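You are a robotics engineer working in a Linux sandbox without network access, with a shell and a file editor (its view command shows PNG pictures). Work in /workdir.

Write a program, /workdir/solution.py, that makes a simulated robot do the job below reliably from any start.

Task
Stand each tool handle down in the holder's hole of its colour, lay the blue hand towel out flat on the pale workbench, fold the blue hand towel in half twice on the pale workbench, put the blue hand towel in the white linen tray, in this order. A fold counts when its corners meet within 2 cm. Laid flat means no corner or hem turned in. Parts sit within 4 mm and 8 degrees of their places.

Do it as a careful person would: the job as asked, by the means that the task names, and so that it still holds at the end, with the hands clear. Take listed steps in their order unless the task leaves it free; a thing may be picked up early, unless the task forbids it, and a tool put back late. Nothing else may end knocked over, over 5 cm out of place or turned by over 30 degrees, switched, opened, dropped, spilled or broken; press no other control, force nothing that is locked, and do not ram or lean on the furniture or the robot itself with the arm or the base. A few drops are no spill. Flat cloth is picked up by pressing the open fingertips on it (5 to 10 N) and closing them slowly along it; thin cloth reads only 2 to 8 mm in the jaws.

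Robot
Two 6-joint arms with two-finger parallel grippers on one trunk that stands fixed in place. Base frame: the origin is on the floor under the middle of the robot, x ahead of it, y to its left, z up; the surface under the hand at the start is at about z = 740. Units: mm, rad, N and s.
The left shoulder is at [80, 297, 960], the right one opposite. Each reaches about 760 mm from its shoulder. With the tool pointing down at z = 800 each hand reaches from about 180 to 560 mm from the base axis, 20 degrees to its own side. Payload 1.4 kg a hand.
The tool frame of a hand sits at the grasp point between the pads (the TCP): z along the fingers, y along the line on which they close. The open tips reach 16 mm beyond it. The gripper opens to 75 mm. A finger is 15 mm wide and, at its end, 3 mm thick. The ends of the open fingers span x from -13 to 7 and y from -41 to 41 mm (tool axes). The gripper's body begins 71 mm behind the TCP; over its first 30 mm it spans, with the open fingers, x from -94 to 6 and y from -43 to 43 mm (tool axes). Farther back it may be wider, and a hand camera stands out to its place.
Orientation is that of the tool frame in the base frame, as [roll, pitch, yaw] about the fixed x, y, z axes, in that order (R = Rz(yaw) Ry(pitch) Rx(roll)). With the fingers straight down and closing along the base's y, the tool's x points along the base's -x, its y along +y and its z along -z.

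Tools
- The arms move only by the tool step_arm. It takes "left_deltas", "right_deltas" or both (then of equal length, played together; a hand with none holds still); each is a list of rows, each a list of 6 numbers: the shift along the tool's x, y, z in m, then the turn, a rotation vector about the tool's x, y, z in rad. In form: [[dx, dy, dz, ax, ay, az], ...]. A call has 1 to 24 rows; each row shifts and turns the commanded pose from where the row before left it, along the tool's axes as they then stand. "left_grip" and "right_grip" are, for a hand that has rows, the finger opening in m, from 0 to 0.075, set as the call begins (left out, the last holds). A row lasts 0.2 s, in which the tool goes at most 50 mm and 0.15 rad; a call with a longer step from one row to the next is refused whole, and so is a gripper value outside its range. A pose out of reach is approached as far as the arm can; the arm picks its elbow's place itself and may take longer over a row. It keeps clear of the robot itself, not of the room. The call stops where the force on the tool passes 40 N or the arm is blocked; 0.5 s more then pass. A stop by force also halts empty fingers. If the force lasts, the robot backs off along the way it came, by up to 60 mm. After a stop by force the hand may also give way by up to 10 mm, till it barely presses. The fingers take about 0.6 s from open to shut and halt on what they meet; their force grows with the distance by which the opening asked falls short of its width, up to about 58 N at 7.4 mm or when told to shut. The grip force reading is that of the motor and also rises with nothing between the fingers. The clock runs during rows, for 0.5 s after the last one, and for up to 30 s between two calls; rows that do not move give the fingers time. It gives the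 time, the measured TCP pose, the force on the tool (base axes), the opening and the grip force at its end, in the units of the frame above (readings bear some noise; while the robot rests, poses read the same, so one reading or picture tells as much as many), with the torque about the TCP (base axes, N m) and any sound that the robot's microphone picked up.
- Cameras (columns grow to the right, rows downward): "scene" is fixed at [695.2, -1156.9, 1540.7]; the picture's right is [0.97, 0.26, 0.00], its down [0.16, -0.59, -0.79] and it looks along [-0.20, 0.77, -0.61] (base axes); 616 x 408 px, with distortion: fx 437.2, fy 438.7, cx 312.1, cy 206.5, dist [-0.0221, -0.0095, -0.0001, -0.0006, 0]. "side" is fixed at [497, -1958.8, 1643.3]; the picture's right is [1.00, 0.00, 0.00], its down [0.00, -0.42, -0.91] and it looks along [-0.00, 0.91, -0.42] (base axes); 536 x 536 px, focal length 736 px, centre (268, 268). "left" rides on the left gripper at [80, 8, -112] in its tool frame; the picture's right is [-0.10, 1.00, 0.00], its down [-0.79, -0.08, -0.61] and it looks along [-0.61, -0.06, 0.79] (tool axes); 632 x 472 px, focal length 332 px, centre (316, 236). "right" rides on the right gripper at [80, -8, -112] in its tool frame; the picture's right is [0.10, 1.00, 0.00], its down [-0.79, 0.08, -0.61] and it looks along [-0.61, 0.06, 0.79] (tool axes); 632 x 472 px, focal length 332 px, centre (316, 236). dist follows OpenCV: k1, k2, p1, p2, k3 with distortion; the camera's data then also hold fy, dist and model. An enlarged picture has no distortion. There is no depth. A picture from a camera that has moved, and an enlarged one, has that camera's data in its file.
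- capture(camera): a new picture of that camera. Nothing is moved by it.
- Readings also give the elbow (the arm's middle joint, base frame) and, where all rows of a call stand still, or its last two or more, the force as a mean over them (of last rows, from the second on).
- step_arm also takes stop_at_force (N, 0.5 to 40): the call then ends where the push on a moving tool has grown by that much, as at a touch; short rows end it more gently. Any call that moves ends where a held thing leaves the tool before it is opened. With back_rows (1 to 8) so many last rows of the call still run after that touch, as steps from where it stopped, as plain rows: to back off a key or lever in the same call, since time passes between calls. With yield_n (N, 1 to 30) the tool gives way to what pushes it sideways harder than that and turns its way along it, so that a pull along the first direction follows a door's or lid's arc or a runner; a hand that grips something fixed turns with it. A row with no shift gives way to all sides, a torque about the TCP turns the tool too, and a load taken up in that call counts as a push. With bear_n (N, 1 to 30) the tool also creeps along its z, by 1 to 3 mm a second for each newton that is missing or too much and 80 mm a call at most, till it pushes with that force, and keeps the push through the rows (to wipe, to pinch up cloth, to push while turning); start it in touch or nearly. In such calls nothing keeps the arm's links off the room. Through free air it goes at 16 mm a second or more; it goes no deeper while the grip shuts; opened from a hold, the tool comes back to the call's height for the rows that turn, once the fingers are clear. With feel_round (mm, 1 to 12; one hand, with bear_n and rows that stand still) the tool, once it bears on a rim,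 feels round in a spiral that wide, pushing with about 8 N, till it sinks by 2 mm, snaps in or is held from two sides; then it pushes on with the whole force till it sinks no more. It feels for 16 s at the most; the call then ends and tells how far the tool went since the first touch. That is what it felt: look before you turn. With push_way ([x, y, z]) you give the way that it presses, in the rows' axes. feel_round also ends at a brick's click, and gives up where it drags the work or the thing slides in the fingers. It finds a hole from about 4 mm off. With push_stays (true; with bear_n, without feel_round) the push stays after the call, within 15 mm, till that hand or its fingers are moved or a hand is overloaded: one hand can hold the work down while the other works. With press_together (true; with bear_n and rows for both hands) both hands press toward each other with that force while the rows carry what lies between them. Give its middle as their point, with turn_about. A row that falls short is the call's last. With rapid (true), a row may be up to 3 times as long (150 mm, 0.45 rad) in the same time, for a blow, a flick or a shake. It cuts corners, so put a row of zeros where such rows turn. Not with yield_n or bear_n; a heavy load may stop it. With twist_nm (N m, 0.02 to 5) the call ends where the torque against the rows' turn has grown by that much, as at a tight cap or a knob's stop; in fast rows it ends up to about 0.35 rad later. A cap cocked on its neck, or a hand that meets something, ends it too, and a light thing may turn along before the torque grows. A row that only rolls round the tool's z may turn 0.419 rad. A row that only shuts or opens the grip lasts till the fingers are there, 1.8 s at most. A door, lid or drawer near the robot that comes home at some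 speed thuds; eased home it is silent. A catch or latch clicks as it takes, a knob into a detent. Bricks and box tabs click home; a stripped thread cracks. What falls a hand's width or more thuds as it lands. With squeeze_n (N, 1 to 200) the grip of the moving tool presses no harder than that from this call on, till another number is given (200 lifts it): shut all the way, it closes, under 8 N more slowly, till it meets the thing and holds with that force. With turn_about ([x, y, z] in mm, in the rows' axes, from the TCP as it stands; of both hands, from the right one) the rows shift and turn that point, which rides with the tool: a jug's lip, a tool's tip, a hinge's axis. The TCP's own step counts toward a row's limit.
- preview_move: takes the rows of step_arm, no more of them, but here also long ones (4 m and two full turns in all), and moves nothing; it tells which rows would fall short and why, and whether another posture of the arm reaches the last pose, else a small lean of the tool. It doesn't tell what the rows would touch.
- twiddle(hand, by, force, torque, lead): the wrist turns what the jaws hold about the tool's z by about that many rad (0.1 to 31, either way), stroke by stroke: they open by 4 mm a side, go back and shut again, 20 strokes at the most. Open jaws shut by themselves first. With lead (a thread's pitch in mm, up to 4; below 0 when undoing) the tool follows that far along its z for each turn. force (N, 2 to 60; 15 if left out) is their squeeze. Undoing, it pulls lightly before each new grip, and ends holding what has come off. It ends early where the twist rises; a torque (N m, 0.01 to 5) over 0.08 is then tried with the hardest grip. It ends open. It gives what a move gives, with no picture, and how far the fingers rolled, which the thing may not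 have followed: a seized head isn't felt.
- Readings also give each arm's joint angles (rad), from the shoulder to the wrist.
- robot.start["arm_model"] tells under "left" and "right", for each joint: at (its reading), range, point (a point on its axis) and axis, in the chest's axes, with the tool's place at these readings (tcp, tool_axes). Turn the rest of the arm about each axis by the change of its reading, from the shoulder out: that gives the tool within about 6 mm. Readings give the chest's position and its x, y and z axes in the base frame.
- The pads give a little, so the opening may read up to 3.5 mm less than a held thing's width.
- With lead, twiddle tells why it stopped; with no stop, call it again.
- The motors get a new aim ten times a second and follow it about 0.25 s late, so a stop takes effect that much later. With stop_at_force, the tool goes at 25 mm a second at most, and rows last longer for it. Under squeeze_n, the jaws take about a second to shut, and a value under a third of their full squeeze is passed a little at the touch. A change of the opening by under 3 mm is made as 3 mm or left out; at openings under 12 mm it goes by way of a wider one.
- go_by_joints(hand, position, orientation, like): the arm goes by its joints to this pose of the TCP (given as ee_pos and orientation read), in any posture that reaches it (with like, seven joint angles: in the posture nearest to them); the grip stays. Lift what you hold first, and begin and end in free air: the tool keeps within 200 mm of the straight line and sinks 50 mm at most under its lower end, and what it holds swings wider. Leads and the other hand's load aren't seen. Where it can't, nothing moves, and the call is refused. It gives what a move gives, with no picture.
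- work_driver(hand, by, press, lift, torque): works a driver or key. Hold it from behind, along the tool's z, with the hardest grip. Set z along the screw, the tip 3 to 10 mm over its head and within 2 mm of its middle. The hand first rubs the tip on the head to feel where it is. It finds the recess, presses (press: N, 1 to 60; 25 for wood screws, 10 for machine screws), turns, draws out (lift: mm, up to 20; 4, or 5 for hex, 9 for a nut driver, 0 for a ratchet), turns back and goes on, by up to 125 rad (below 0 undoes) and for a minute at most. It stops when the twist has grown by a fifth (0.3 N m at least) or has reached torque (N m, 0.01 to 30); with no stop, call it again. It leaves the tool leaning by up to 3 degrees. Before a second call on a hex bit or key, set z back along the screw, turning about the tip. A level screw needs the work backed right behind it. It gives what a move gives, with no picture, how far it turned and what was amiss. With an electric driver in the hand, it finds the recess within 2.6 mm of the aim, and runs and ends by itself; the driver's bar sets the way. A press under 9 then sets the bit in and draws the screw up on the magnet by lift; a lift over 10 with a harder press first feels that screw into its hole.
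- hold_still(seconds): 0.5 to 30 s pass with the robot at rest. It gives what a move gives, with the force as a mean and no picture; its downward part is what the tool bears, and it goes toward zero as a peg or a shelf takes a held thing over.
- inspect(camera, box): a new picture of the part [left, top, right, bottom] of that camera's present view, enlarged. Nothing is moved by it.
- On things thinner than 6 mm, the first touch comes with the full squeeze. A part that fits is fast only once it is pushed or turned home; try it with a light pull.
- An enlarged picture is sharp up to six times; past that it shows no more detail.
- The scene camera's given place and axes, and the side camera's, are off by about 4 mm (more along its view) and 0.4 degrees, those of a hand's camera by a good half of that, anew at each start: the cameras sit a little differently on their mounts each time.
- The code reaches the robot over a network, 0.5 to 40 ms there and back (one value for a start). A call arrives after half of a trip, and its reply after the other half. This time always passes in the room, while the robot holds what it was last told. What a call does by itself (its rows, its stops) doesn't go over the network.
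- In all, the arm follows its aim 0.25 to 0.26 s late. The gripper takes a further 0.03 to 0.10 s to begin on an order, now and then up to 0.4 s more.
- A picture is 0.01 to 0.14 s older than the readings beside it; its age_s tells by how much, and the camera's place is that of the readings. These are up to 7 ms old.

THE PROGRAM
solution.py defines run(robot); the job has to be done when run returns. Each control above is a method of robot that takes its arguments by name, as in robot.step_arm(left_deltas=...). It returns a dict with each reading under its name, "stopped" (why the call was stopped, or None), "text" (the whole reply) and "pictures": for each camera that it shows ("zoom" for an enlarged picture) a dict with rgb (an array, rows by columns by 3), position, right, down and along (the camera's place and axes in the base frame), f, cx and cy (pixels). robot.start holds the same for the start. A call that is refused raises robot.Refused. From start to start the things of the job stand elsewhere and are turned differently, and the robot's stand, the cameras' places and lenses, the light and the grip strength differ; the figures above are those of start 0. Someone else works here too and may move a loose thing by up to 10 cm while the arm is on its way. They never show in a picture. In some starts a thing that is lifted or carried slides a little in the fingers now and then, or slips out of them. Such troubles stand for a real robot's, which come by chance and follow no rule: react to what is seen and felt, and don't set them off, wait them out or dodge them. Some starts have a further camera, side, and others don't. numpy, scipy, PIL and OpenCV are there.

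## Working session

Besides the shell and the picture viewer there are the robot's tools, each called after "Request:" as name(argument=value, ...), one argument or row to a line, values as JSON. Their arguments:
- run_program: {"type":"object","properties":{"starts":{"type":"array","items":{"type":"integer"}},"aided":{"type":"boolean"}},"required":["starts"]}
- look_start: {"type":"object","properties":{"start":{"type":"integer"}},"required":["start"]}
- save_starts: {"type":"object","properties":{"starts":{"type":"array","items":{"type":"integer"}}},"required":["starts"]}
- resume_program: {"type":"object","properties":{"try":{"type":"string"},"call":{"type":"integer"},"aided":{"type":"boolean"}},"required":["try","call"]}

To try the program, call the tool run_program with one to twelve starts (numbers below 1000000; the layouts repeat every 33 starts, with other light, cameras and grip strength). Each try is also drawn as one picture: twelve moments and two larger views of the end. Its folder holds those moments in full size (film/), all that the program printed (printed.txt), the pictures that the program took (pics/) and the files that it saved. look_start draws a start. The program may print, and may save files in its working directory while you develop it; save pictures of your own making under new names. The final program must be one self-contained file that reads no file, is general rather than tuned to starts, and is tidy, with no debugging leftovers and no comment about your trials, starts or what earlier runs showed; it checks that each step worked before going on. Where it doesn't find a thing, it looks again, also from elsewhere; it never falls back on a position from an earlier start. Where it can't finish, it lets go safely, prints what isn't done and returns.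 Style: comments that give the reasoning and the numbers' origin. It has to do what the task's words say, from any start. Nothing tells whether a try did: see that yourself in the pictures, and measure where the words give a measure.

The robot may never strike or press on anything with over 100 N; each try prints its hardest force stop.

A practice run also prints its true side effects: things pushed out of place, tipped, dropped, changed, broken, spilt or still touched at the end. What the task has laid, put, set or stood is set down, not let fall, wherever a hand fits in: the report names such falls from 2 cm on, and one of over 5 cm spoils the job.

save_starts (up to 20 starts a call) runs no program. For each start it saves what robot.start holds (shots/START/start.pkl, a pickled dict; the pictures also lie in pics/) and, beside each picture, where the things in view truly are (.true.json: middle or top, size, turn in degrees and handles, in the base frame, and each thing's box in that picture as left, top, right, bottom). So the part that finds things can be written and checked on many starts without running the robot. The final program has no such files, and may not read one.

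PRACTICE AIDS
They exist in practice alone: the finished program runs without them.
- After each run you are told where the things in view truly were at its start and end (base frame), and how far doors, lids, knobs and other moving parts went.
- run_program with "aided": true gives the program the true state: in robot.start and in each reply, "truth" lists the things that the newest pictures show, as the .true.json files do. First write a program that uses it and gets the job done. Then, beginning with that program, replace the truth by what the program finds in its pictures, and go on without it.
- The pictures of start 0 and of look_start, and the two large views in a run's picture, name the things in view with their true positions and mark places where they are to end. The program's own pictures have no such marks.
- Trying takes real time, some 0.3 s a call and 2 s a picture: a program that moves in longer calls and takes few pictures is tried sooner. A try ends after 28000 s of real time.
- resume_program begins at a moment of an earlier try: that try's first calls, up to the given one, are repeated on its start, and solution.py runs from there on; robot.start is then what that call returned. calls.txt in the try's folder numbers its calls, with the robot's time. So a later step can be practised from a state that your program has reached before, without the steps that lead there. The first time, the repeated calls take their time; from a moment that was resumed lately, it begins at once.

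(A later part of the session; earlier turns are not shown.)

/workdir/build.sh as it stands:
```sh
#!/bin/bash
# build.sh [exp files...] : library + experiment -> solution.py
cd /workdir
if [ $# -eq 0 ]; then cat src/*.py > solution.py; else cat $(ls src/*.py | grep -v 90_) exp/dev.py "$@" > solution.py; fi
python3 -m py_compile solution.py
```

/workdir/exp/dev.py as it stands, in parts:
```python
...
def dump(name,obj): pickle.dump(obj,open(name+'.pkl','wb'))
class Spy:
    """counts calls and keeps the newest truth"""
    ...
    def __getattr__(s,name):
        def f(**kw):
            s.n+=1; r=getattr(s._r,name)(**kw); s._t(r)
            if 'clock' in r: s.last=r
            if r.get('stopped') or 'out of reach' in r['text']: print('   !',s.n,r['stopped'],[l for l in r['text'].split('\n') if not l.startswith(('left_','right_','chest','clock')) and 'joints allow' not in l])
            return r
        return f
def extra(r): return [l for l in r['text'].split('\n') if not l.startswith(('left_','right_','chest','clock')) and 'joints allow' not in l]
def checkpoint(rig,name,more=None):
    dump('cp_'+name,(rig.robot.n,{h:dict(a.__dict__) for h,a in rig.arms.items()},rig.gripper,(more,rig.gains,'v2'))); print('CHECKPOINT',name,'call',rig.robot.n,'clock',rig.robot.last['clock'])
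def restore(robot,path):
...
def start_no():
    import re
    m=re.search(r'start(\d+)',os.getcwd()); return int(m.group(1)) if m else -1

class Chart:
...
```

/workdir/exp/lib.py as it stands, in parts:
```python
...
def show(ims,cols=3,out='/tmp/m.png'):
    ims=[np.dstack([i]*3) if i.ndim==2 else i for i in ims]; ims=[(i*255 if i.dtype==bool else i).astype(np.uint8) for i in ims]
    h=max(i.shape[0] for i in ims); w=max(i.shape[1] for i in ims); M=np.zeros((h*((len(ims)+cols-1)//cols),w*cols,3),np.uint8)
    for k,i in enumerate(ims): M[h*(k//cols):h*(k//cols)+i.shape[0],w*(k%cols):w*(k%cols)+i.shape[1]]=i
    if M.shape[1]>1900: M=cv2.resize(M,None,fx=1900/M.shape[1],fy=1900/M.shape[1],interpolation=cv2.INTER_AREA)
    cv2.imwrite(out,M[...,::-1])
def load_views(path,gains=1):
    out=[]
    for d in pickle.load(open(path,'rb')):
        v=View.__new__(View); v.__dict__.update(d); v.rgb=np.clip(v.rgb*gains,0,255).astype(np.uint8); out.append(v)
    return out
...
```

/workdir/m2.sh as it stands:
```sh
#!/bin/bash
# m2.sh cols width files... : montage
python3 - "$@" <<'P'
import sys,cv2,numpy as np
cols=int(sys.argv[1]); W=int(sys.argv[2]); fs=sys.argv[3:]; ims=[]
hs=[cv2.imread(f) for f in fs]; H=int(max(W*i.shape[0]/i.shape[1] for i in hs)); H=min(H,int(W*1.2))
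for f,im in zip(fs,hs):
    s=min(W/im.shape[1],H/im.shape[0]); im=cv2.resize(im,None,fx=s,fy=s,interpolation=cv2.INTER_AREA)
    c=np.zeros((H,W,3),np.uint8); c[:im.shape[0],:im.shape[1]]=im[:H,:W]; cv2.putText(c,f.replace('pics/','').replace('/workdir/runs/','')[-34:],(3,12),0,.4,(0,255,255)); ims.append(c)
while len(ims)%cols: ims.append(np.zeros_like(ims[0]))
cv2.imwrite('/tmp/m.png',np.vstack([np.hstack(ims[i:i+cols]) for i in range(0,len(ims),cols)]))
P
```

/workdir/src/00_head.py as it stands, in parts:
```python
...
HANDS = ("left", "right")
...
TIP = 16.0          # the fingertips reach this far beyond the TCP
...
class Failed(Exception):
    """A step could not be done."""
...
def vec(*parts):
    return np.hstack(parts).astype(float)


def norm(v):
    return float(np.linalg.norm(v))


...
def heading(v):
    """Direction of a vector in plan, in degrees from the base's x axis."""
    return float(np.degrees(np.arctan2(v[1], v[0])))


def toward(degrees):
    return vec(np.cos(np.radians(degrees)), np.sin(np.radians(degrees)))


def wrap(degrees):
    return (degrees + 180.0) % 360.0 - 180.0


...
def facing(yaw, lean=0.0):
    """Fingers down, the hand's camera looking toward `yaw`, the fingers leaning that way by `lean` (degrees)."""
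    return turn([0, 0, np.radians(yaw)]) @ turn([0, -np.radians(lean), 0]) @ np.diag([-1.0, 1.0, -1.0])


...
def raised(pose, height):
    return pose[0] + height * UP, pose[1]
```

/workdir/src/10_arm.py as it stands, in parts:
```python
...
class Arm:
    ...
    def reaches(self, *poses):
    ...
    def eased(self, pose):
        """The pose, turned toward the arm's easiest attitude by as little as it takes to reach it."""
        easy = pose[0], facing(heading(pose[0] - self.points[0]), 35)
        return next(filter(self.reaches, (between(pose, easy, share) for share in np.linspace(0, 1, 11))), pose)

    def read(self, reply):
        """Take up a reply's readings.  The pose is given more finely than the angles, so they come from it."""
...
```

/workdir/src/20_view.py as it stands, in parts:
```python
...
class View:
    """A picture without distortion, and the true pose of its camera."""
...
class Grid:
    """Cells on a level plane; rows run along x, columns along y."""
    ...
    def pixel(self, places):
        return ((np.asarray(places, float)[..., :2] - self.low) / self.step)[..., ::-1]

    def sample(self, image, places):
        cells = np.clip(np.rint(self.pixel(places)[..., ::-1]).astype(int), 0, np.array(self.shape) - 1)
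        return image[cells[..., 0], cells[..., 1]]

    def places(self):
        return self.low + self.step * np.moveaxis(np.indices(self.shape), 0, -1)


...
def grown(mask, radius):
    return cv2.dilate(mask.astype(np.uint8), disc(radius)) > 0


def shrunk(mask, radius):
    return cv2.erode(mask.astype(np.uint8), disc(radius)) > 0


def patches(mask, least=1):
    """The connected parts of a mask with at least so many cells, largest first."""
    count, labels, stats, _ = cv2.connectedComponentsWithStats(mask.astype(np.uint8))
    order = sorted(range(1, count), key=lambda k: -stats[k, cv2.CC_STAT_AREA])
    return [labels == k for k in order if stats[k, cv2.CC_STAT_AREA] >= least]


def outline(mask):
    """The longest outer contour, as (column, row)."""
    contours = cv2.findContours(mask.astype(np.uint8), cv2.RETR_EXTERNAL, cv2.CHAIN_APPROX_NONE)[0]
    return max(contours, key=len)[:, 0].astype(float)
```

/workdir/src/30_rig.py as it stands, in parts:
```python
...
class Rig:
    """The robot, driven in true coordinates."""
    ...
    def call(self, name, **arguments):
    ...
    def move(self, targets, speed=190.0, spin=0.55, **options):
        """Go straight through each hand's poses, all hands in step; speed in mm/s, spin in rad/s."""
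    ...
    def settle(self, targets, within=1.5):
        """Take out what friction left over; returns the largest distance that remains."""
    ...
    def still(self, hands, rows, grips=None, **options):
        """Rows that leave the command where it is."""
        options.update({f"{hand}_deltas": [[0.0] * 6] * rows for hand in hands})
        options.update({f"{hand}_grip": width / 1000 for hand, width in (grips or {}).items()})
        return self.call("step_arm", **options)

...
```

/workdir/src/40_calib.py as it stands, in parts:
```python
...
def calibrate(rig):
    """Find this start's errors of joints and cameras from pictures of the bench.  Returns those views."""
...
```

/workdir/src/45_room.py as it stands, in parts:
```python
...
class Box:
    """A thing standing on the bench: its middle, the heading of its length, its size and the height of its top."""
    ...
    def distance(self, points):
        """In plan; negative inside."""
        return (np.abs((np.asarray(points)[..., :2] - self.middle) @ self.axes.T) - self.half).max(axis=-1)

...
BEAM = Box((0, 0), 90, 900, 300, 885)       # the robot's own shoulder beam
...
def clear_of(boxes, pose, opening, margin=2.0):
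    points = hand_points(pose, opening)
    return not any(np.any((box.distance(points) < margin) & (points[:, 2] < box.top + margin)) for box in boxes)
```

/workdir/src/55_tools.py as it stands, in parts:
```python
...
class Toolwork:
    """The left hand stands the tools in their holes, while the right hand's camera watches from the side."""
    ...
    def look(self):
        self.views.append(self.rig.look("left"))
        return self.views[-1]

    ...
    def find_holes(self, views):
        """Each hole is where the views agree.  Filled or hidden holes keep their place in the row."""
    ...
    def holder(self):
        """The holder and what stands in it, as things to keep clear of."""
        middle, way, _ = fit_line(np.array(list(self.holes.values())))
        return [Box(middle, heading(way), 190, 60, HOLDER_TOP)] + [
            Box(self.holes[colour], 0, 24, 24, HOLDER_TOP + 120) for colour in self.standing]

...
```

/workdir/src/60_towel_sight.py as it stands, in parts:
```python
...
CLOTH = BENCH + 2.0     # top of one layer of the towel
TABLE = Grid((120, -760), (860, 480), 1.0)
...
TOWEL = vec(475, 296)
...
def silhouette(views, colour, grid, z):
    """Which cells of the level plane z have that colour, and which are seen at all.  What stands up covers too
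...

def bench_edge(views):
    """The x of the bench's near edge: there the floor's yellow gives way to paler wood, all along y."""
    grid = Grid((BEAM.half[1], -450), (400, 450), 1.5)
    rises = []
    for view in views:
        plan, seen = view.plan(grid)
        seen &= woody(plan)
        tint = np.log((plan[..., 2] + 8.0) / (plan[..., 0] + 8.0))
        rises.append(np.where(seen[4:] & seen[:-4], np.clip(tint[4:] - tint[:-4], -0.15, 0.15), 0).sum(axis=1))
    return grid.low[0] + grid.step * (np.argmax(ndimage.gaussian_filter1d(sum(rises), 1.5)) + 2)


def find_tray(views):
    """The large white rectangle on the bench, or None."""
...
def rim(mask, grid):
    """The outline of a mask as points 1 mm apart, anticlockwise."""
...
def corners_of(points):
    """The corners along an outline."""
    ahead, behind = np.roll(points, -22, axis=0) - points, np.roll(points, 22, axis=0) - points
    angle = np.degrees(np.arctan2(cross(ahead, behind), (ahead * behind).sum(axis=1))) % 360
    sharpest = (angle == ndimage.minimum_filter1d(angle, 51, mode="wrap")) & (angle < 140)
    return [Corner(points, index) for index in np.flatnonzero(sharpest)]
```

```bash
cd /workdir; cat > /tmp/a.py <<'E'
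exec(open('/workdir/exp/lib.py').read())
V=load_views('runs/024_start8/views_cal.pkl'); g=Grid((60,-760),(860,480),2.0)
show([Chart(V,g).rgb,silhouette(V,whitish,g,770)[0],V[3].rgb,V[2].rgb],2)
E
python3 /tmp/a.py
```

```text
(no output)
```

View /tmp/m.png

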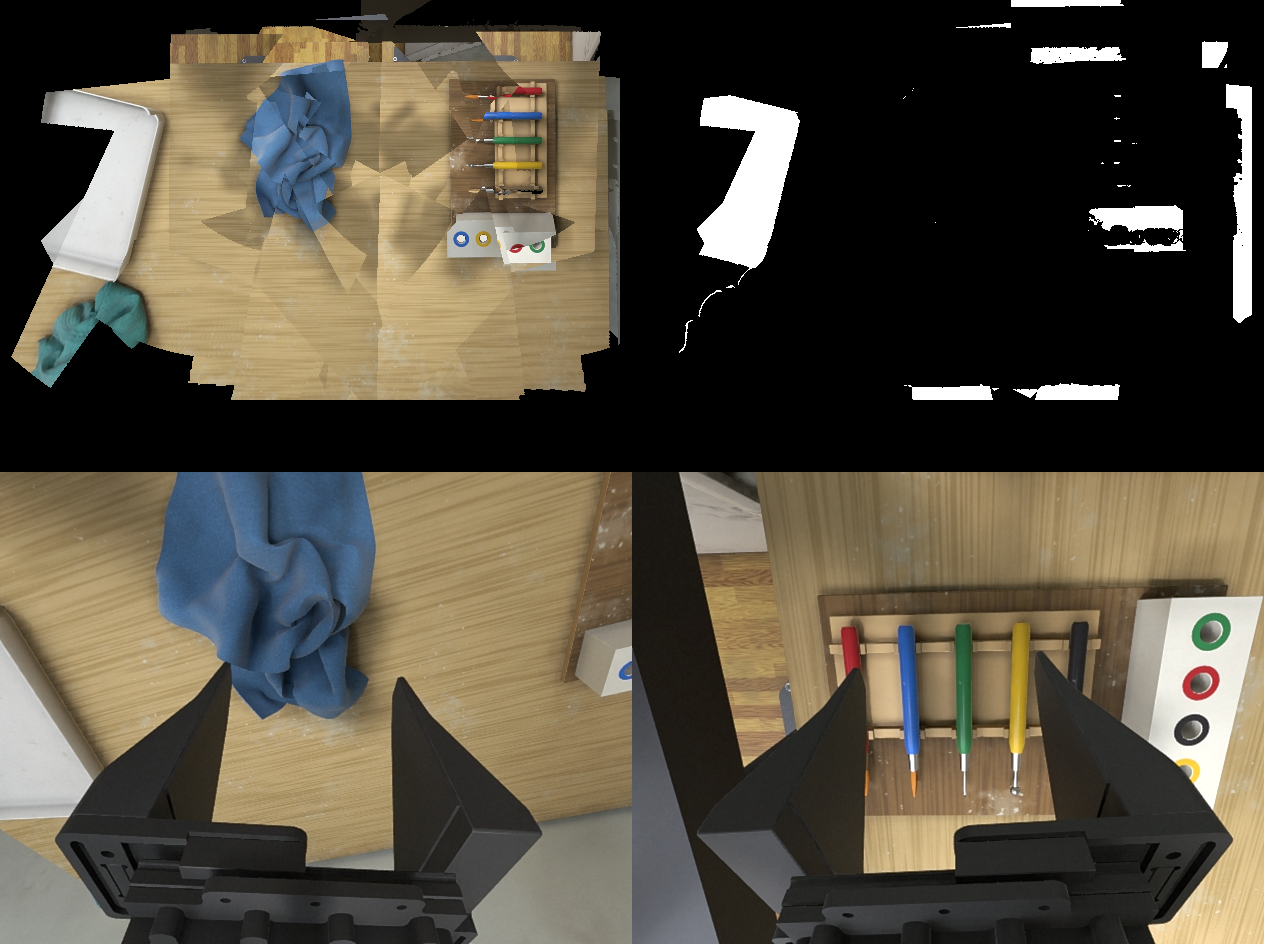

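```bash
cd /workdir; python3 - <<'E'
s=open('src/60_towel_sight.py').read()
s=s.replace('''def bench_edge(views):
    """The x of the bench's near edge: there the floor's yellow gives way to paler wood, all along y."""
    grid = Grid((BEAM.half[1], -450), (400, 450), 1.5)''','''def bench_edge(views, limit):
    """The x of the bench's near edge: there the floor's yellow gives way to paler wood, all along y up to `limit`."""
    grid = Grid((BEAM.half[1], limit - 550), (400, limit), 1.5)''')
s+='''

class Towel:
    """The towel as it lies, from views of it."""

    def __init__(self, views, grid=TABLE, z=CLOTH):
        blue, seen = silhouette(views, bluish, grid, z)
        # Gaps between the views count as towel where it lies all round them.
        found = patches(blue | (~seen & shrunk(grown(blue, 12 / grid.step), 12 / grid.step)), 2000 / grid.step ** 2)
        if not found:
            raise Failed("the towel is not in sight")
        self.grid, self.mask = grid, ndimage.binary_fill_holes(found[0])
        self.area = self.mask.sum() * grid.step ** 2
        self.rim = rim(self.mask, grid)
        self.middle = grid.places()[self.mask].mean(axis=0)
        self.corners = [corner for corner in corners_of(self.rim) if grid.sample(shrunk(seen, 4 / grid.step), corner.point)]

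    def covers(self, places):
        return self.grid.sample(self.mask, places)

    def rectangle(self):
        """The rectangle that most of the outline follows, and how far the outline strays from it at worst."""
        middle, size, degrees = cv2.minAreaRect(self.rim.astype(np.float32))
        box = Box(middle, wrap(2 * (degrees + (90 if size[1] > size[0] else 0))) / 2, max(size), min(size), CLOTH)

        def strays(x):
            return Box(x[:2], *x[2:], CLOTH).distance(self.rim)

        x = optimize.least_squares(strays, vec(box.middle, box.yaw, 2 * box.half), loss="cauchy", f_scale=3).x
        return Box(x[:2], *x[2:], CLOTH), np.abs(strays(x)).max()
'''
open('src/60_towel_sight.py','w').write(s)
E
cat > src/65_towel.py <<'E'


# ---------------------------------------------------------------- handling the towel

# Where the left hand goes to look at the towel: x, offset from the middle of the free strip, z, yaw, lean.
# The right hand goes to the mirrored places.
TOWEL_LOOKOUTS = [(320, 190, 965, -80, -10), (290, 140, 990, -8, 0), (480, 140, 1000, -15, 27)]
SPAN = 36.0             # the fingers gather this much cloth into a pleat


class Towelwork:
    """Both hands spread and fold the towel on the free strip of bench between the tool board and the tray."""

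    def __init__(self, rig, views, things):
        self.rig, self.arms = rig, rig.arms
        self.things = things                        # what the hands have to keep clear of, the holder first
        self.limit = things[0].middle[1] - 105      # the board reaches this far from the holder's middle
        self.edge = bench_edge(views, self.limit - 20)
        self.tray = find_tray(views)
        self.y = self.limit - 40 - TOWEL[1] / 2     # the middle of the strip

    def go(self, *poses, **options):
        """Move the hands through poses, each a dict by hand; being stopped on the way fails the step."""
        trouble = self.rig.move({hand: [pose[hand] for pose in poses] for hand in poses[0]}, **options)
        if trouble:
            raise Failed(trouble)

    def abreast(self, x, z, lean, width, yaw=0.0):
        """Both hands side by side over the strip, turned in by `yaw`."""
        return {hand: (vec(x, self.y + arm.side * width / 2, z), facing(-arm.side * yaw, lean))
                for hand, arm in self.arms.items()}

    def survey(self):
        views = []
        for x, aside, z, yaw, lean in TOWEL_LOOKOUTS:
            poses = self.abreast(x, z, lean, 2 * aside, -yaw)
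            self.go({hand: self.arms[hand].eased(pose) for hand, pose in poses.items()}, grips=dict.fromkeys(HANDS, 75))
            views += [self.rig.look(hand) for hand in HANDS]
        self.views = views
        return Towel(views)

    def touching(self, hand, place, yaw, span=SPAN):
        """A pose with the fingertips on the cloth at that place, as upright as reach and room allow; or None."""
        boxes = self.things + [BEAM] + ([self.tray] if self.tray else [])
        for lean in (0, 10, -10, 20, -18, 30, -26, 40):
            rotation = facing(yaw, lean)
            pose = vec(place, CLOTH + 7 * abs(np.sin(np.radians(lean)))) - TIP * rotation[:, 2], rotation
            if self.arms[hand].reaches(pose, raised(pose, 50)) and clear_of(boxes, pose, span, 6):
                return pose
        return None

    def pinch(self, poses, span=SPAN, force=7):
        """Press the open fingertips on the cloth, close them by steps and lift.  Returns the hands that hold it."""
        def above(height):
            return {hand: raised(pose, height) for hand, pose in poses.items()}

        self.go(above(50), grips=dict.fromkeys(poses, span))
        self.go(above(12), speed=90)
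        self.rig.settle(above(12), 2.5)
        self.go(above(2), speed=50)
        self.rig.still(poses, 5, bear_n=force)
        for share in (0.67, 0.35, 0):
            self.rig.still(poses, 3, grips=dict.fromkeys(poses, share * span), bear_n=force)
        # The pressing has left the command some 20 mm too deep, so the first lift is straight up.
        for _ in range(2):
            if not self.rig.move(above(50), speed=90):
                break
        return [hand for hand in poses if self.arms[hand].opening > 1.4]
E
cat > exp/t17.py <<'E'
def save_chart(w,name,extra=()):
    ch=Chart(w.views); im=ch.rgb.copy(); T=Towel(w.views)
    cv2.drawContours(im,[outline(T.mask).astype(int)],-1,(255,255,0),1)
    c=np.array(w.rig.robot.truth.get('blue hand towel',{}).get('own_corners',[]))
    for k,p in enumerate(c): u=tuple(map(int,TABLE.pixel(p))); cv2.circle(im,u,4,(255,0,0),1); cv2.putText(im,str(k+1),u,0,.5,(255,255,255))
    y=int(w.y+760); cv2.imwrite(f'chart_{name}.png',im[20:660,y-230:y+230,::-1]); dump('views_'+name,[v.__dict__ for v in w.views])
    b,s=T.rectangle(); t=w.rig.robot.truth.get('blue hand towel',{})
    print('  ',name,w.rig.robot.n,'open',t.get('lies_open'),'top',t.get('top_z'),'rect',b.middle,round(b.yaw),2*b.half,'stray',round(s),'area',T.area, 'edges',[round(norm(c[k]-c[(k+1)%4])) for k in range(len(c))])
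def closer(w,h,c,yaw):
    pose=w.arms[h].eased((vec(c.point+35*toward(yaw),860),facing(yaw,-15))); w.go({h:pose},grips={h:75})
    T=Towel([w.rig.look(h)],Grid(c.point-110,c.point+110,0.5))
    return min(T.corners,key=lambda k:norm(k.point-c.point))
def near_pair(T):
    cs=T.corners; n=len(T.rim)
    pairs=[(a.flaw+b.flaw+abs((b.index-a.index)%n-290)/30+(a.point[0]+b.point[0])/400,a,b) for a in cs for b in cs if a is not b]
    return min(pairs,key=lambda p:p[0])[1:]
def run(robot):
    t=time.time(); v=start_no()//33%6
    span,force,end,rel=[(36,7,0,1),(36,10,1,1),(44,7,1,0),(44,10,0,1),(36,7,1,2),(40,7,0,2)][v]; print('variant',span,force,end,rel)
    rig=Rig(Spy(robot)); views=calibrate(rig); checkpoint(rig,'cal'); dump('views_cal',[w.__dict__ for w in views])
    tw=Toolwork(rig,views); tw.find_holes(views); w=Towelwork(rig,views,tw.holder())
    for k in range(4):
        T=w.survey(); save_chart(w,str(k)); checkpoint(rig,f'p{k}',w.__dict__|{'rig':0,'arms':0,'views':0})
        if k==3: break
        a,b=near_pair(T); poses={}
        for h,c,s in (('left',a,1),('right',b,-1)):
            c=closer(w,h,c,heading(c.inward)+45*s); yaw=heading(c.inward)+45*s
            p=c.point+9*toward(yaw)+(span/2+3)*toward(yaw-90*s)
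            while p[0]<w.edge+16: p+=toward(yaw)
            poses[h]=w.touching(h,p,yaw,span)
        held=w.pinch(poses,span,force); print('   held',held,[w.arms[h].opening for h in HANDS],[rig.robot.last[h+'_grip_force'] for h in HANDS])
        if len(held)<2:
            rig.move({h:raised(poses[h],8) for h in HANDS}); rig.still(HANDS,3,grips=dict.fromkeys(HANDS,span)); rig.move({h:raised(poses[h],60) for h in HANDS}); continue
        W=296-2*span-20
        w.go(w.abreast(330,950,15,W,15),w.abreast(500,1245,80,W,15),speed=170)
        for W in np.arange(W+12,300,12):
            w.go(w.abreast(500,1245,80,W,15),speed=60); got=rig.pose('left')[0][1]-rig.pose('right')[0][1]
            if got<W-11: break
        W=got+2; A=lambda x,z,lean,yaw=0,more=0: w.abreast(x,z,lean,W+more,yaw); xn=w.edge+35
        x=max(x for x in range(600,int(xn+480),5) if all(w.arms[h].reaches(p) for h,p in A(x,1160,88,18).items())); print('   W',round(W),'x',x,'xn',xn)
        w.go(A(x,1160,88,18),speed=100); rig.still(HANDS,6); checkpoint(rig,f'hang{k}',(W,x))
        w.go(A(x,1135,85,18),A(x-90,1070,65,15),A(x-345,850,-15),speed=150)
        if end==0: w.go(A(xn+12,780,-35),A(xn+8,759,-25),speed=80)
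        else: w.go(A(xn+32,815,-35),A(xn+50,765,-35),A(xn+8,760,-25),speed=80)
        if rel==0: rig.still(HANDS,3,grips=dict.fromkeys(HANDS,span))
        else:
            rig.still(HANDS,3,bear_n=4)
            for o in (14,span*0.7,span):
                rows={f'{h}_deltas':[[0,w.arms[h].side*span/12000,0,0,0,0]]*2 for h in HANDS}
                rig.call('step_arm',**rows,left_grip=o/1000,right_grip=o/1000,bear_n=4)
            if rel==2:
                rows={f'{h}_deltas':[[0.004*0.9,w.arms[h].side*0.002,0.004*0.42,0,0,0]]*4 for h in HANDS}
                rig.call('step_arm',**rows,bear_n=4)
            for h in HANDS: w.arms[h].command=w.arms[h].q.copy()
        rig.move({h:raised(rig.pose(h),60) for h in HANDS},speed=90)
    print(time.time()-t)
E
./build.sh exp/t17.py; cat > /tmp/a.py <<'E'
exec(open('/workdir/exp/lib.py').read()); exec(open('exp/t17.py').read())
for r in ('023_start0','024_start8'):
    V=load_views(f'runs/{r}/views_cal.pkl'); t=time.time(); T=Towel(V); print(time.time()-t,T.area,bench_edge(V,110))
    for c in T.corners: print(c.index,c.point,round(c.angle),round(c.flaw,1))
    print([c.index for c in near_pair(T)],T.rectangle()[1])
E
python3 /tmp/a.py
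```

```text
1.2022209167480469 47964.0 217.5
261 [ 368.7 -292.3] 109 2.2
457 [ 523.  -217.3] 143 5.9
525 [ 544.1 -158.9] 128 2.4
586 [ 517.6 -104.6] 78 1.7
640 [ 475.6 -136. ] 66 2.6
776 [ 453.2 -116.3] 159 6.9
1034 [217.2 -88. ] 90 1.3
[np.int64(1034), np.int64(261)] 57.74904576026768
1.5333454608917236 47508.0 183.0
112 [ 207.4 -200.2] 123 4.2
278 [ 336.7 -280.5] 106 2.1
475 [ 485.3 -209.3] 139 3.8
547 [ 506.2 -145.4] 127 3.4
613 [483. -93.] 62 4.4
666 [ 440.8 -122.5] 64 1.6
768 [ 442.5 -127. ] 358 14.2
846 [ 449.3 -141.8] 177 25.4
926 [ 418.4 -104.9] 129 3.6
1189 [181.9 -74.7] 94 1.2
[np.int64(1189), np.int64(278)] 54.452761315020055
```

Request:
run_program(
  starts=[198,232,266,300,334,372],
  aided=true,
)

```text
start 198: the program crashed; ended at 47 s after 33 calls; force stops 0; side effects: none; picture: runs/026_start198/film.png
truly, at the start (base frame, mm): clay tool holder middle [562.0, 240.0, 771.0], turned -90.0 degrees; red round brush middle [302.0, 245.0, 767.0], turned 135.0 degrees; blue flat brush middle [347.0, 246.0, 767.0], turned 135.0 degrees; green loop tool middle [392.0, 243.0, 767.0], turned 134.0 degrees; yellow ball tool middle [437.0, 245.0, 767.0], turned 139.0 degrees; black paddle tool middle [482.0, 244.0, 767.0], turned 137.0 degrees; blue hand towel middle [421.0, -159.0, 757.0], its own corners [[488.0, -135.0, 741.0], [516.0, -221.0, 789.0], [389.0, -273.0, 741.0], [226.0, -81.0, 734.0]], 35% lying open; pale workbench top [582.0, -150.0, 740.0], turned -90.0 degrees; kit tray top [469.0, -439.0, 744.0], turned -109.0 degrees; tool rest middle [392.0, 274.0, 757.0], turned -90.0 degrees; tool board middle [437.0, 240.0, 744.0], turned -90.0 degrees
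truly, at the end (base frame, mm): clay tool holder middle [562.0, 240.0, 771.0], turned -90.0 degrees; red round brush middle [302.0, 245.0, 767.0], turned 135.0 degrees; blue flat brush middle [347.0, 246.0, 767.0], turned 135.0 degrees; green loop tool middle [392.0, 243.0, 767.0], turned 134.0 degrees; yellow ball tool middle [437.0, 245.0, 767.0], turned 139.0 degrees; black paddle tool middle [482.0, 244.0, 767.0], turned 137.0 degrees; blue hand towel middle [421.0, -159.0, 757.0], its own corners [[488.0, -135.0, 741.0], [516.0, -221.0, 789.0], [389.0, -273.0, 741.0], [226.0, -81.0, 734.0]], 35% lying open; pale workbench top [582.0, -150.0, 740.0], turned -90.0 degrees; kit tray top [469.0, -439.0, 744.0], turned -109.0 degrees; tool board middle [437.0, 240.0, 744.0], turned -90.0 degrees; tool rest middle [392.0, 274.0, 757.0], turned -90.0 degrees; white linen tray middle [469.0, -439.0, 755.0], turned -109.0 degrees
variant 36 7 0 1
calibrated: pictures agree within 0.70 mm
CHECKPOINT cal call 24 clock 21.6
   0 33 open 0.35 top 802.0 rect [ 373.5 -162.7] 5 [294.4 188.5] stray 60 area 48233.0 edges [102, 145, 252, 268]
Traceback (most recent call last):
  File "solution.py", line 1352, in run
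    T=w.survey(); save_chart(w,str(k)); checkpoint(rig,f'p{k}',w.__dict__|{'rig':0,'arms':0,'views':0})
                                        ~~~~~~~~~~^^^^^^^^^^^^^^^^^^^^^^^^^^^^^^^^^^^^^^^^^^^^^^^^^^^^^
  File "solution.py", line 1226, in checkpoint
    dump('cp_'+name,(rig.robot.n,{h:dict(a.__dict__) for h,a in rig.arms.items()},rig.gripper,(more,rig.gains,'v2'))); print('CHECKPOINT',name,'call',rig.robot.n,'clock',rig.robot.last['clock'])
    ~~~~^^^^^^^^^^^^^^^^^^^^^^^^^^^^^^^^^^^^^^^^^^^^^^^^^^^^^^^^^^^^^^^^^^^^^^^^^^^^^^^^^^^^^^^^^^^^^^^^^^^^^^^^^^^^^
  File "solution.py", line 1211, in dump
    def dump(name,obj): pickle.dump(obj,open(name+'.pkl','wb'))
                        ~~~~~~~~~~~^^^^^^^^^^^^^^^^^^^^^^^^^^^^
_pickle.PicklingError: Can't pickle <class '<run_path>.Box'>: import of module '<run_path>' failed

start 232: the program crashed; ended at 49 s after 33 calls; force stops 0; side effects: none; picture: runs/026_start232/film.png
truly, at the start (base frame, mm): clay tool holder middle [512.0, 290.0, 771.0], turned -90.0 degrees; red round brush middle [252.0, 295.0, 767.0], turned 135.0 degrees; blue flat brush middle [297.0, 296.0, 767.0], turned 135.0 degrees; green loop tool middle [342.0, 293.0, 767.0], turned 134.0 degrees; yellow ball tool middle [387.0, 295.0, 767.0], turned 139.0 degrees; black paddle tool middle [432.0, 294.0, 767.0], turned 137.0 degrees; blue hand towel middle [371.0, -108.0, 757.0], its own corners [[438.0, -85.0, 741.0], [466.0, -171.0, 789.0], [339.0, -223.0, 741.0], [176.0, -31.0, 734.0]], 35% lying open; pale workbench top [532.0, -100.0, 740.0], turned -90.0 degrees; kit tray top [396.0, -505.0, 744.0], turned -87.0 degrees; tool rest middle [342.0, 324.0, 757.0], turned -90.0 degrees; tool board middle [387.0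, 290.0, 744.0], turned -90.0 degrees
truly, at the end (base frame, mm): clay tool holder middle [512.0, 290.0, 771.0], turned -90.0 degrees; red round brush middle [252.0, 295.0, 767.0], turned 135.0 degrees; blue flat brush middle [297.0, 296.0, 767.0], turned 135.0 degrees; green loop tool middle [342.0, 293.0, 767.0], turned 134.0 degrees; yellow ball tool middle [387.0, 295.0, 767.0], turned 139.0 degrees; black paddle tool middle [432.0, 294.0, 767.0], turned 137.0 degrees; blue hand towel middle [371.0, -108.0, 757.0], its own corners [[438.0, -85.0, 741.0], [466.0, -171.0, 789.0], [339.0, -223.0, 741.0], [176.0, -31.0, 734.0]], 35% lying open; pale workbench top [532.0, -100.0, 740.0], turned -90.0 degrees; kit tray top [396.0, -505.0, 744.0], turned -87.0 degrees; tool board middle [387.0, 290.0, 744.0], turned -90.0 degrees; tool rest middle [342.0, 324.0, 757.0], turned -90.0 degrees
variant 36 10 1 1
calibrated: pictures agree within 1.02 mm
CHECKPOINT cal call 24 clock 22.5
   0 33 open 0.35 top 802.0 rect [ 336.2 -104.2] 5 [295.3 187.5] stray 59 area 48126.0 edges [102, 145, 252, 268]
Traceback (most recent call last):
  File "solution.py", line 1352, in run
    T=w.survey(); save_chart(w,str(k)); checkpoint(rig,f'p{k}',w.__dict__|{'rig':0,'arms':0,'views':0})
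                                        ~~~~~~~~~~^^^^^^^^^^^^^^^^^^^^^^^^^^^^^^^^^^^^^^^^^^^^^^^^^^^^^
  File "solution.py", line 1226, in checkpoint
    dump('cp_'+name,(rig.robot.n,{h:dict(a.__dict__) for h,a in rig.arms.items()},rig.gripper,(more,rig.gains,'v2'))); print('CHECKPOINT',name,'call',rig.robot.n,'clock',rig.robot.last['clock'])
    ~~~~^^^^^^^^^^^^^^^^^^^^^^^^^^^^^^^^^^^^^^^^^^^^^^^^^^^^^^^^^^^^^^^^^^^^^^^^^^^^^^^^^^^^^^^^^^^^^^^^^^^^^^^^^^^^^
  File "solution.py", line 1211, in dump
    def dump(name,obj): pickle.dump(obj,open(name+'.pkl','wb'))
                        ~~~~~~~~~~~^^^^^^^^^^^^^^^^^^^^^^^^^^^^
_pickle.PicklingError: Can't pickle <class '<run_path>.Box'>: import of module '<run_path>' failed

start 266: the program crashed; ended at 48 s after 33 calls; force stops 0; side effects: none; picture: runs/026_start266/film.png
truly, at the start (base frame, mm): clay tool holder middle [512.0, 240.0, 771.0], turned -90.0 degrees; red round brush middle [252.0, 245.0, 767.0], turned 135.0 degrees; blue flat brush middle [297.0, 246.0, 767.0], turned 135.0 degrees; green loop tool middle [342.0, 243.0, 767.0], turned 134.0 degrees; yellow ball tool middle [387.0, 245.0, 767.0], turned 139.0 degrees; black paddle tool middle [432.0, 244.0, 767.0], turned 137.0 degrees; blue hand towel middle [371.0, -159.0, 757.0], its own corners [[438.0, -135.0, 741.0], [466.0, -221.0, 789.0], [339.0, -273.0, 741.0], [176.0, -81.0, 734.0]], 35% lying open; pale workbench top [532.0, -150.0, 740.0], turned -90.0 degrees; kit tray top [424.0, -437.0, 744.0], turned -96.0 degrees; tool rest middle [342.0, 274.0, 757.0], turned -90.0 degrees; tool board middle [387.0, 240.0, 744.0], turned -90.0 degrees
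truly, at the end (base frame, mm): clay tool holder middle [512.0, 240.0, 771.0], turned -90.0 degrees; red round brush middle [252.0, 245.0, 767.0], turned 135.0 degrees; blue flat brush middle [297.0, 246.0, 767.0], turned 135.0 degrees; green loop tool middle [342.0, 243.0, 767.0], turned 134.0 degrees; yellow ball tool middle [387.0, 245.0, 767.0], turned 139.0 degrees; black paddle tool middle [432.0, 244.0, 767.0], turned 137.0 degrees; blue hand towel middle [371.0, -159.0, 757.0], its own corners [[438.0, -135.0, 741.0], [466.0, -221.0, 789.0], [339.0, -273.0, 741.0], [176.0, -81.0, 734.0]], 35% lying open; pale workbench top [532.0, -150.0, 740.0], turned -90.0 degrees; kit tray top [424.0, -437.0, 744.0], turned -96.0 degrees; tool board middle [387.0, 240.0, 744.0], turned -90.0 degrees; tool rest middle [342.0, 274.0, 757.0], turned -90.0 degrees; white linen tray middle [424.0, -437.0, 755.0], turned -96.0 degrees
variant 44 7 1 0
calibrated: pictures agree within 0.73 mm
CHECKPOINT cal call 24 clock 21.6
   0 33 open 0.35 top 802.0 rect [ 328.5 -155.1] -12 [309.6 148.8] stray 56 area 47548.0 edges [102, 145, 252, 268]
Traceback (most recent call last):
  File "solution.py", line 1352, in run
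    T=w.survey(); save_chart(w,str(k)); checkpoint(rig,f'p{k}',w.__dict__|{'rig':0,'arms':0,'views':0})
                                        ~~~~~~~~~~^^^^^^^^^^^^^^^^^^^^^^^^^^^^^^^^^^^^^^^^^^^^^^^^^^^^^
  File "solution.py", line 1226, in checkpoint
    dump('cp_'+name,(rig.robot.n,{h:dict(a.__dict__) for h,a in rig.arms.items()},rig.gripper,(more,rig.gains,'v2'))); print('CHECKPOINT',name,'call',rig.robot.n,'clock',rig.robot.last['clock'])
    ~~~~^^^^^^^^^^^^^^^^^^^^^^^^^^^^^^^^^^^^^^^^^^^^^^^^^^^^^^^^^^^^^^^^^^^^^^^^^^^^^^^^^^^^^^^^^^^^^^^^^^^^^^^^^^^^^
  File "solution.py", line 1211, in dump
    def dump(name,obj): pickle.dump(obj,open(name+'.pkl','wb'))
                        ~~~~~~~~~~~^^^^^^^^^^^^^^^^^^^^^^^^^^^^
_pickle.PicklingError: Can't pickle <class '<run_path>.Box'>: import of module '<run_path>' failed

start 300: the program crashed; ended at 47 s after 33 calls; force stops 0; side effects: none; picture: runs/026_start300/film.png
truly, at the start (base frame, mm): clay tool holder middle [512.0, 290.0, 771.0], turned -90.0 degrees; red round brush middle [252.0, 295.0, 767.0], turned 135.0 degrees; blue flat brush middle [297.0, 296.0, 767.0], turned 135.0 degrees; green loop tool middle [342.0, 293.0, 767.0], turned 134.0 degrees; yellow ball tool middle [387.0, 295.0, 767.0], turned 139.0 degrees; black paddle tool middle [432.0, 294.0, 767.0], turned 137.0 degrees; blue hand towel middle [371.0, -109.0, 757.0], its own corners [[438.0, -85.0, 741.0], [466.0, -171.0, 789.0], [339.0, -223.0, 741.0], [176.0, -31.0, 734.0]], 35% lying open; pale workbench top [532.0, -100.0, 740.0], turned -90.0 degrees; kit tray top [418.0, -390.0, 744.0], turned -84.0 degrees; tool rest middle [342.0, 324.0, 757.0], turned -90.0 degrees; tool board middle [387.0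, 290.0, 744.0], turned -90.0 degrees
truly, at the end (base frame, mm): clay tool holder middle [512.0, 290.0, 771.0], turned -90.0 degrees; red round brush middle [252.0, 295.0, 767.0], turned 135.0 degrees; blue flat brush middle [297.0, 296.0, 767.0], turned 135.0 degrees; green loop tool middle [342.0, 293.0, 767.0], turned 134.0 degrees; yellow ball tool middle [387.0, 295.0, 767.0], turned 139.0 degrees; black paddle tool middle [432.0, 294.0, 767.0], turned 137.0 degrees; blue hand towel middle [371.0, -109.0, 757.0], its own corners [[438.0, -85.0, 741.0], [466.0, -171.0, 789.0], [339.0, -223.0, 741.0], [176.0, -31.0, 734.0]], 35% lying open; pale workbench top [532.0, -100.0, 740.0], turned -90.0 degrees; kit tray top [418.0, -390.0, 744.0], turned -84.0 degrees; tool board middle [387.0, 290.0, 744.0], turned -90.0 degrees; tool rest middle [342.0, 324.0, 757.0], turned -90.0 degrees; white linen tray middle [418.0, -390.0, 755.0], turned -84.0 degrees
variant 44 10 0 1
calibrated: pictures agree within 1.21 mm
CHECKPOINT cal call 24 clock 21.2
   0 33 open 0.35 top 802.0 rect [ 332.4 -112.5] 7 [285.9 191.5] stray 58 area 47254.0 edges [102, 145, 252, 268]
Traceback (most recent call last):
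  File "solution.py", line 1352, in run
    T=w.survey(); save_chart(w,str(k)); checkpoint(rig,f'p{k}',w.__dict__|{'rig':0,'arms':0,'views':0})
                                        ~~~~~~~~~~^^^^^^^^^^^^^^^^^^^^^^^^^^^^^^^^^^^^^^^^^^^^^^^^^^^^^
  File "solution.py", line 1226, in checkpoint
    dump('cp_'+name,(rig.robot.n,{h:dict(a.__dict__) for h,a in rig.arms.items()},rig.gripper,(more,rig.gains,'v2'))); print('CHECKPOINT',name,'call',rig.robot.n,'clock',rig.robot.last['clock'])
    ~~~~^^^^^^^^^^^^^^^^^^^^^^^^^^^^^^^^^^^^^^^^^^^^^^^^^^^^^^^^^^^^^^^^^^^^^^^^^^^^^^^^^^^^^^^^^^^^^^^^^^^^^^^^^^^^^
  File "solution.py", line 1211, in dump
    def dump(name,obj): pickle.dump(obj,open(name+'.pkl','wb'))
                        ~~~~~~~~~~~^^^^^^^^^^^^^^^^^^^^^^^^^^^^
_pickle.PicklingError: Can't pickle <class '<run_path>.Box'>: import of module '<run_path>' failed

start 334: the program crashed; ended at 49 s after 33 calls; force stops 0; side effects: none; picture: runs/026_start334/film.png
truly, at the start (base frame, mm): clay tool holder middle [512.0, 290.0, 771.0], turned -90.0 degrees; red round brush middle [252.0, 295.0, 767.0], turned 135.0 degrees; blue flat brush middle [297.0, 296.0, 767.0], turned 135.0 degrees; green loop tool middle [342.0, 293.0, 767.0], turned 134.0 degrees; yellow ball tool middle [387.0, 295.0, 767.0], turned 139.0 degrees; black paddle tool middle [432.0, 294.0, 767.0], turned 137.0 degrees; blue hand towel middle [371.0, -108.0, 757.0], its own corners [[438.0, -85.0, 741.0], [466.0, -171.0, 789.0], [339.0, -223.0, 741.0], [176.0, -31.0, 734.0]], 35% lying open; pale workbench top [532.0, -100.0, 740.0], turned -90.0 degrees; kit tray top [397.0, -487.0, 744.0], turned -81.0 degrees; tool rest middle [342.0, 324.0, 757.0], turned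 -90.0 degrees; tool board middle [387.0, 290.0, 744.0], turned -90.0 degrees
truly, at the end (base frame, mm): clay tool holder middle [512.0, 290.0, 771.0], turned -90.0 degrees; red round brush middle [252.0, 295.0, 767.0], turned 135.0 degrees; blue flat brush middle [297.0, 296.0, 767.0], turned 135.0 degrees; green loop tool middle [342.0, 293.0, 767.0], turned 134.0 degrees; yellow ball tool middle [387.0, 295.0, 767.0], turned 139.0 degrees; black paddle tool middle [432.0, 294.0, 767.0], turned 137.0 degrees; blue hand towel middle [371.0, -108.0, 757.0], its own corners [[438.0, -85.0, 741.0], [466.0, -171.0, 789.0], [339.0, -223.0, 741.0], [176.0, -31.0, 734.0]], 35% lying open; pale workbench top [532.0, -100.0, 740.0], turned -90.0 degrees; kit tray top [397.0, -487.0, 744.0], turned -81.0 degrees; tool board middle [387.0, 290.0, 744.0], turned -90.0 degrees; tool rest middle [342.0, 324.0, 757.0], turned -90.0 degrees; white linen tray middle [397.0, -487.0, 755.0], turned -81.0 degrees
variant 36 7 1 2
calibrated: pictures agree within 0.84 mm
CHECKPOINT cal call 24 clock 22.4
   0 33 open 0.35 top 802.0 rect [ 332.7 -103.1] -12 [311.  148.5] stray 56 area 48067.0 edges [102, 145, 252, 268]
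Traceback (most recent call last):
  File "solution.py", line 1352, in run
    T=w.survey(); save_chart(w,str(k)); checkpoint(rig,f'p{k}',w.__dict__|{'rig':0,'arms':0,'views':0})
                                        ~~~~~~~~~~^^^^^^^^^^^^^^^^^^^^^^^^^^^^^^^^^^^^^^^^^^^^^^^^^^^^^
  File "solution.py", line 1226, in checkpoint
    dump('cp_'+name,(rig.robot.n,{h:dict(a.__dict__) for h,a in rig.arms.items()},rig.gripper,(more,rig.gains,'v2'))); print('CHECKPOINT',name,'call',rig.robot.n,'clock',rig.robot.last['clock'])
    ~~~~^^^^^^^^^^^^^^^^^^^^^^^^^^^^^^^^^^^^^^^^^^^^^^^^^^^^^^^^^^^^^^^^^^^^^^^^^^^^^^^^^^^^^^^^^^^^^^^^^^^^^^^^^^^^^
  File "solution.py", line 1211, in dump
    def dump(name,obj): pickle.dump(obj,open(name+'.pkl','wb'))
                        ~~~~~~~~~~~^^^^^^^^^^^^^^^^^^^^^^^^^^^^
_pickle.PicklingError: Can't pickle <class '<run_path>.Box'>: import of module '<run_path>' failed

start 372: the program crashed; ended at 47 s after 33 calls; force stops 0; side effects: none; picture: runs/026_start372/film.png
truly, at the start (base frame, mm): clay tool holder middle [562.0, 240.0, 771.0], turned -90.0 degrees; red round brush middle [302.0, 245.0, 767.0], turned 135.0 degrees; blue flat brush middle [347.0, 246.0, 767.0], turned 135.0 degrees; green loop tool middle [392.0, 243.0, 767.0], turned 134.0 degrees; yellow ball tool middle [437.0, 245.0, 767.0], turned 139.0 degrees; black paddle tool middle [482.0, 244.0, 767.0], turned 137.0 degrees; blue hand towel middle [421.0, -158.0, 757.0], its own corners [[488.0, -135.0, 741.0], [516.0, -221.0, 789.0], [389.0, -272.0, 741.0], [226.0, -81.0, 734.0]], 35% lying open; pale workbench top [582.0, -150.0, 740.0], turned -90.0 degrees; kit tray top [427.0, -484.0, 744.0], turned -83.0 degrees; tool rest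 middle [392.0, 274.0, 757.0], turned -90.0 degrees; tool board middle [437.0, 240.0, 744.0], turned -90.0 degrees
truly, at the end (base frame, mm): clay tool holder middle [562.0, 240.0, 771.0], turned -90.0 degrees; red round brush middle [302.0, 245.0, 767.0], turned 135.0 degrees; blue flat brush middle [347.0, 246.0, 767.0], turned 135.0 degrees; green loop tool middle [392.0, 243.0, 767.0], turned 134.0 degrees; yellow ball tool middle [437.0, 245.0, 767.0], turned 139.0 degrees; black paddle tool middle [482.0, 244.0, 767.0], turned 137.0 degrees; blue hand towel middle [421.0, -158.0, 757.0], its own corners [[488.0, -135.0, 741.0], [516.0, -221.0, 789.0], [389.0, -272.0, 741.0], [226.0, -81.0, 734.0]], 35% lying open; pale workbench top [582.0, -150.0, 740.0], turned -90.0 degrees; kit tray top [427.0, -484.0, 744.0], turned -83.0 degrees; tool board middle [437.0, 240.0, 744.0], turned -90.0 degrees; tool rest middle [392.0, 274.0, 757.0], turned -90.0 degrees; white linen tray middle [427.0, -484.0, 755.0], turned -83.0 degrees
variant 40 7 0 2
calibrated: pictures agree within 1.04 mm
CHECKPOINT cal call 24 clock 21.1
   0 33 open 0.35 top 802.0 rect [ 382.6 -158.2] 5 [296.7 187.3] stray 62 area 48663.0 edges [102, 145, 251, 268]
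Traceback (most recent call last):
  File "solution.py", line 1352, in run
    T=w.survey(); save_chart(w,str(k)); checkpoint(rig,f'p{k}',w.__dict__|{'rig':0,'arms':0,'views':0})
                                        ~~~~~~~~~~^^^^^^^^^^^^^^^^^^^^^^^^^^^^^^^^^^^^^^^^^^^^^^^^^^^^^
  File "solution.py", line 1226, in checkpoint
    dump('cp_'+name,(rig.robot.n,{h:dict(a.__dict__) for h,a in rig.arms.items()},rig.gripper,(more,rig.gains,'v2'))); print('CHECKPOINT',name,'call',rig.robot.n,'clock',rig.robot.last['clock'])
    ~~~~^^^^^^^^^^^^^^^^^^^^^^^^^^^^^^^^^^^^^^^^^^^^^^^^^^^^^^^^^^^^^^^^^^^^^^^^^^^^^^^^^^^^^^^^^^^^^^^^^^^^^^^^^^^^^
  File "solution.py", line 1211, in dump
    def dump(name,obj): pickle.dump(obj,open(name+'.pkl','wb'))
                        ~~~~~~~~~~~^^^^^^^^^^^^^^^^^^^^^^^^^^^^
_pickle.PicklingError: Can't pickle <class '<run_path>.Box'>: import of module '<run_path>' failed
```

```bash
cd /workdir; python3 - <<'E'
d=open('exp/dev.py').read()
d=d.replace("""; print('CHECKPOINT',name,'call',rig.robot.n,'clock',rig.robot.last['clock'])""","""; log('CHECKPOINT',name,'call',rig.robot.n,'clock',rig.robot.last['clock'])""")
d=d.replace("""print('   !',s.n,r['stopped'],[l for l in r['text'].split('\\n') if not l.startswith(('left_','right_','chest','clock')) and 'joints allow' not in l])""","""log('   !',s.n,[l[:90] for l in extra(r)])""")
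d+='''
def log(*a):
    with open('log.txt','a') as f: print(*a,file=f)
def run(robot):
    import traceback
    try: main(robot)
    except Exception as e: print('EXC',repr(e)[:200],[(f.name,f.lineno) for f in traceback.extract_tb(e.__traceback__)][1:])
def keep(w): return {k:(v.__dict__ if isinstance(v,Box) else [b.__dict__ for b in v] if k=='things' else v) for k,v in w.__dict__.items() if k not in('rig','arms','views','towel')}
def as_box(d): b=Box.__new__(Box); b.__dict__.update(d); return b
def revive(robot,path):
    rig=restore(robot,path); w=Towelwork.__new__(Towelwork); d=dict(rig.more); d['things']=[as_box(b) for b in d['things']]
    if d.get('tray'): d['tray']=as_box(d['tray'])
    w.__dict__.update(d); w.rig=rig; w.arms=rig.arms; return rig,w
def load_views(path,gains=1):
    out=[]
    for d in pickle.load(open(path if path.startswith(('/','runs')) else '/workdir/runs/'+path+'.pkl','rb')):
        v=View.__new__(View); v.__dict__.update(d); out.append(v)
    return out
def save_chart(w,name,extra=()):
    ch=Chart(w.views); im=ch.rgb.copy(); T=Towel(w.views)
    cv2.drawContours(im,[outline(T.mask).astype(int)],-1,(255,255,0),1)
    t=w.rig.robot.truth.get('blue hand towel',{}); c=np.array(t.get('own_corners',[]))
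    for k,p in enumerate(c): u=tuple(map(int,TABLE.pixel(p))); cv2.circle(im,u,4,(255,0,0),1); cv2.putText(im,str(k+1),u,0,.5,(255,255,255))
    y=int(w.y+760); cv2.imwrite(f'chart_{name}.png',im[20:660,y-230:y+230,::-1]); dump('views_'+name,[v.__dict__ for v in w.views])
    b,s=T.rectangle()
    log('  ',name,w.rig.robot.n,'open',t.get('lies_open'),'top',t.get('top_z'),'rect',b.middle,round(b.yaw),2*b.half,'stray',round(s),'area',T.area, 'edges',[round(norm(c[k]-c[(k+1)%4])) for k in range(len(c))])
'''
open('exp/dev.py','w').write(d)
t=open('exp/t17.py').read()
t=t[t.index('def closer'):].replace('def run(','def main(').replace('print(','log(').replace("w.__dict__|{'rig':0,'arms':0,'views':0}","keep(w)").replace("checkpoint(rig,f'hang{k}',(W,x))","checkpoint(rig,f'hang{k}',keep(w)|{'W':W,'x':x})")
open('exp/t17.py','w').write(t)
open('exp/t17r.py','w').write(t.replace("rig=Rig(Spy(robot)); views=calibrate(rig); checkpoint(rig,'cal'); dump('views_cal',[w.__dict__ for w in views])","rig=restore(robot,'026_start198/cp_cal'); views=load_views('026_start198/views_cal')").replace('range(4)','range(2)').replace('k==3','k==1'))
E
./build.sh exp/t17r.py; ./m2.sh 3 400 runs/026_start{198,232,372}/chart_0.png
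```

```text
(no output)
```

Request:
resume_program(
  try="026_start198",
  call=24,
  aided=true,
)

```text
start 198: the program ran to its end; ended at 93 s after 46 calls; force stops 0; side effects: none; picture: runs/027_start198/film.png
truly, at the start (base frame, mm): clay tool holder middle [562.0, 240.0, 771.0], turned -90.0 degrees; red round brush middle [302.0, 245.0, 767.0], turned 135.0 degrees; blue flat brush middle [347.0, 246.0, 767.0], turned 135.0 degrees; green loop tool middle [392.0, 243.0, 767.0], turned 134.0 degrees; yellow ball tool middle [437.0, 245.0, 767.0], turned 139.0 degrees; black paddle tool middle [482.0, 244.0, 767.0], turned 137.0 degrees; blue hand towel middle [421.0, -159.0, 757.0], its own corners [[488.0, -135.0, 741.0], [516.0, -221.0, 789.0], [389.0, -273.0, 741.0], [226.0, -81.0, 734.0]], 35% lying open; pale workbench top [582.0, -150.0, 740.0], turned -90.0 degrees; kit tray top [469.0, -439.0, 744.0], turned -109.0 degrees; tool rest middle [392.0, 274.0, 757.0], turned -90.0 degrees; tool board middle [437.0, 240.0, 744.0], turned -90.0 degrees
truly, at the end (base frame, mm): clay tool holder middle [562.0, 240.0, 771.0], turned -90.0 degrees; red round brush middle [302.0, 245.0, 767.0], turned 135.0 degrees; blue flat brush middle [347.0, 246.0, 767.0], turned 135.0 degrees; green loop tool middle [392.0, 243.0, 767.0], turned 134.0 degrees; yellow ball tool middle [437.0, 245.0, 767.0], turned 139.0 degrees; black paddle tool middle [482.0, 244.0, 767.0], turned 137.0 degrees; blue hand towel middle [460.0, -44.0, 742.0], its own corners [[686.0, 117.0, 741.0], [701.0, -174.0, 741.0], [252.0, -195.0, 741.0], [223.0, 91.0, 740.0]], 97% lying open; pale workbench top [582.0, -150.0, 740.0], turned -90.0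 degrees; kit tray top [469.0, -439.0, 744.0], turned -109.0 degrees; tool board middle [437.0, 240.0, 744.0], turned -90.0 degrees; tool rest middle [392.0, 274.0, 757.0], turned -90.0 degrees; white linen tray middle [469.0, -439.0, 755.0], turned -109.0 degrees
```

```bash
cd /workdir; d=$(ls -d runs/* | tail -1); cat $d/log.txt; ./m2.sh 2 460 $d/chart_*.png
```

```text
variant 36 7 0 1
   0 33 open 0.35 top 802.0 rect [ 371.2 -163.6] 6 [289.3 190.8] stray 57 area 48260.0 edges [102, 145, 252, 268]
CHECKPOINT p0 call 33 clock 35.7
   held ['left', 'right'] [2.2, 3.2] [24.9, 10.0]
   W 219 x 725 xn 252.5
CHECKPOINT hang0 call 54 clock 72.6
   1 70 open 0.97 top 752.0 rect [448.2 -50.8] 3 [464.2 289.7] stray 8 area 134878.0 edges [291, 449, 287, 464]
CHECKPOINT p1 call 70 clock 92.8
207.50026392936707
```

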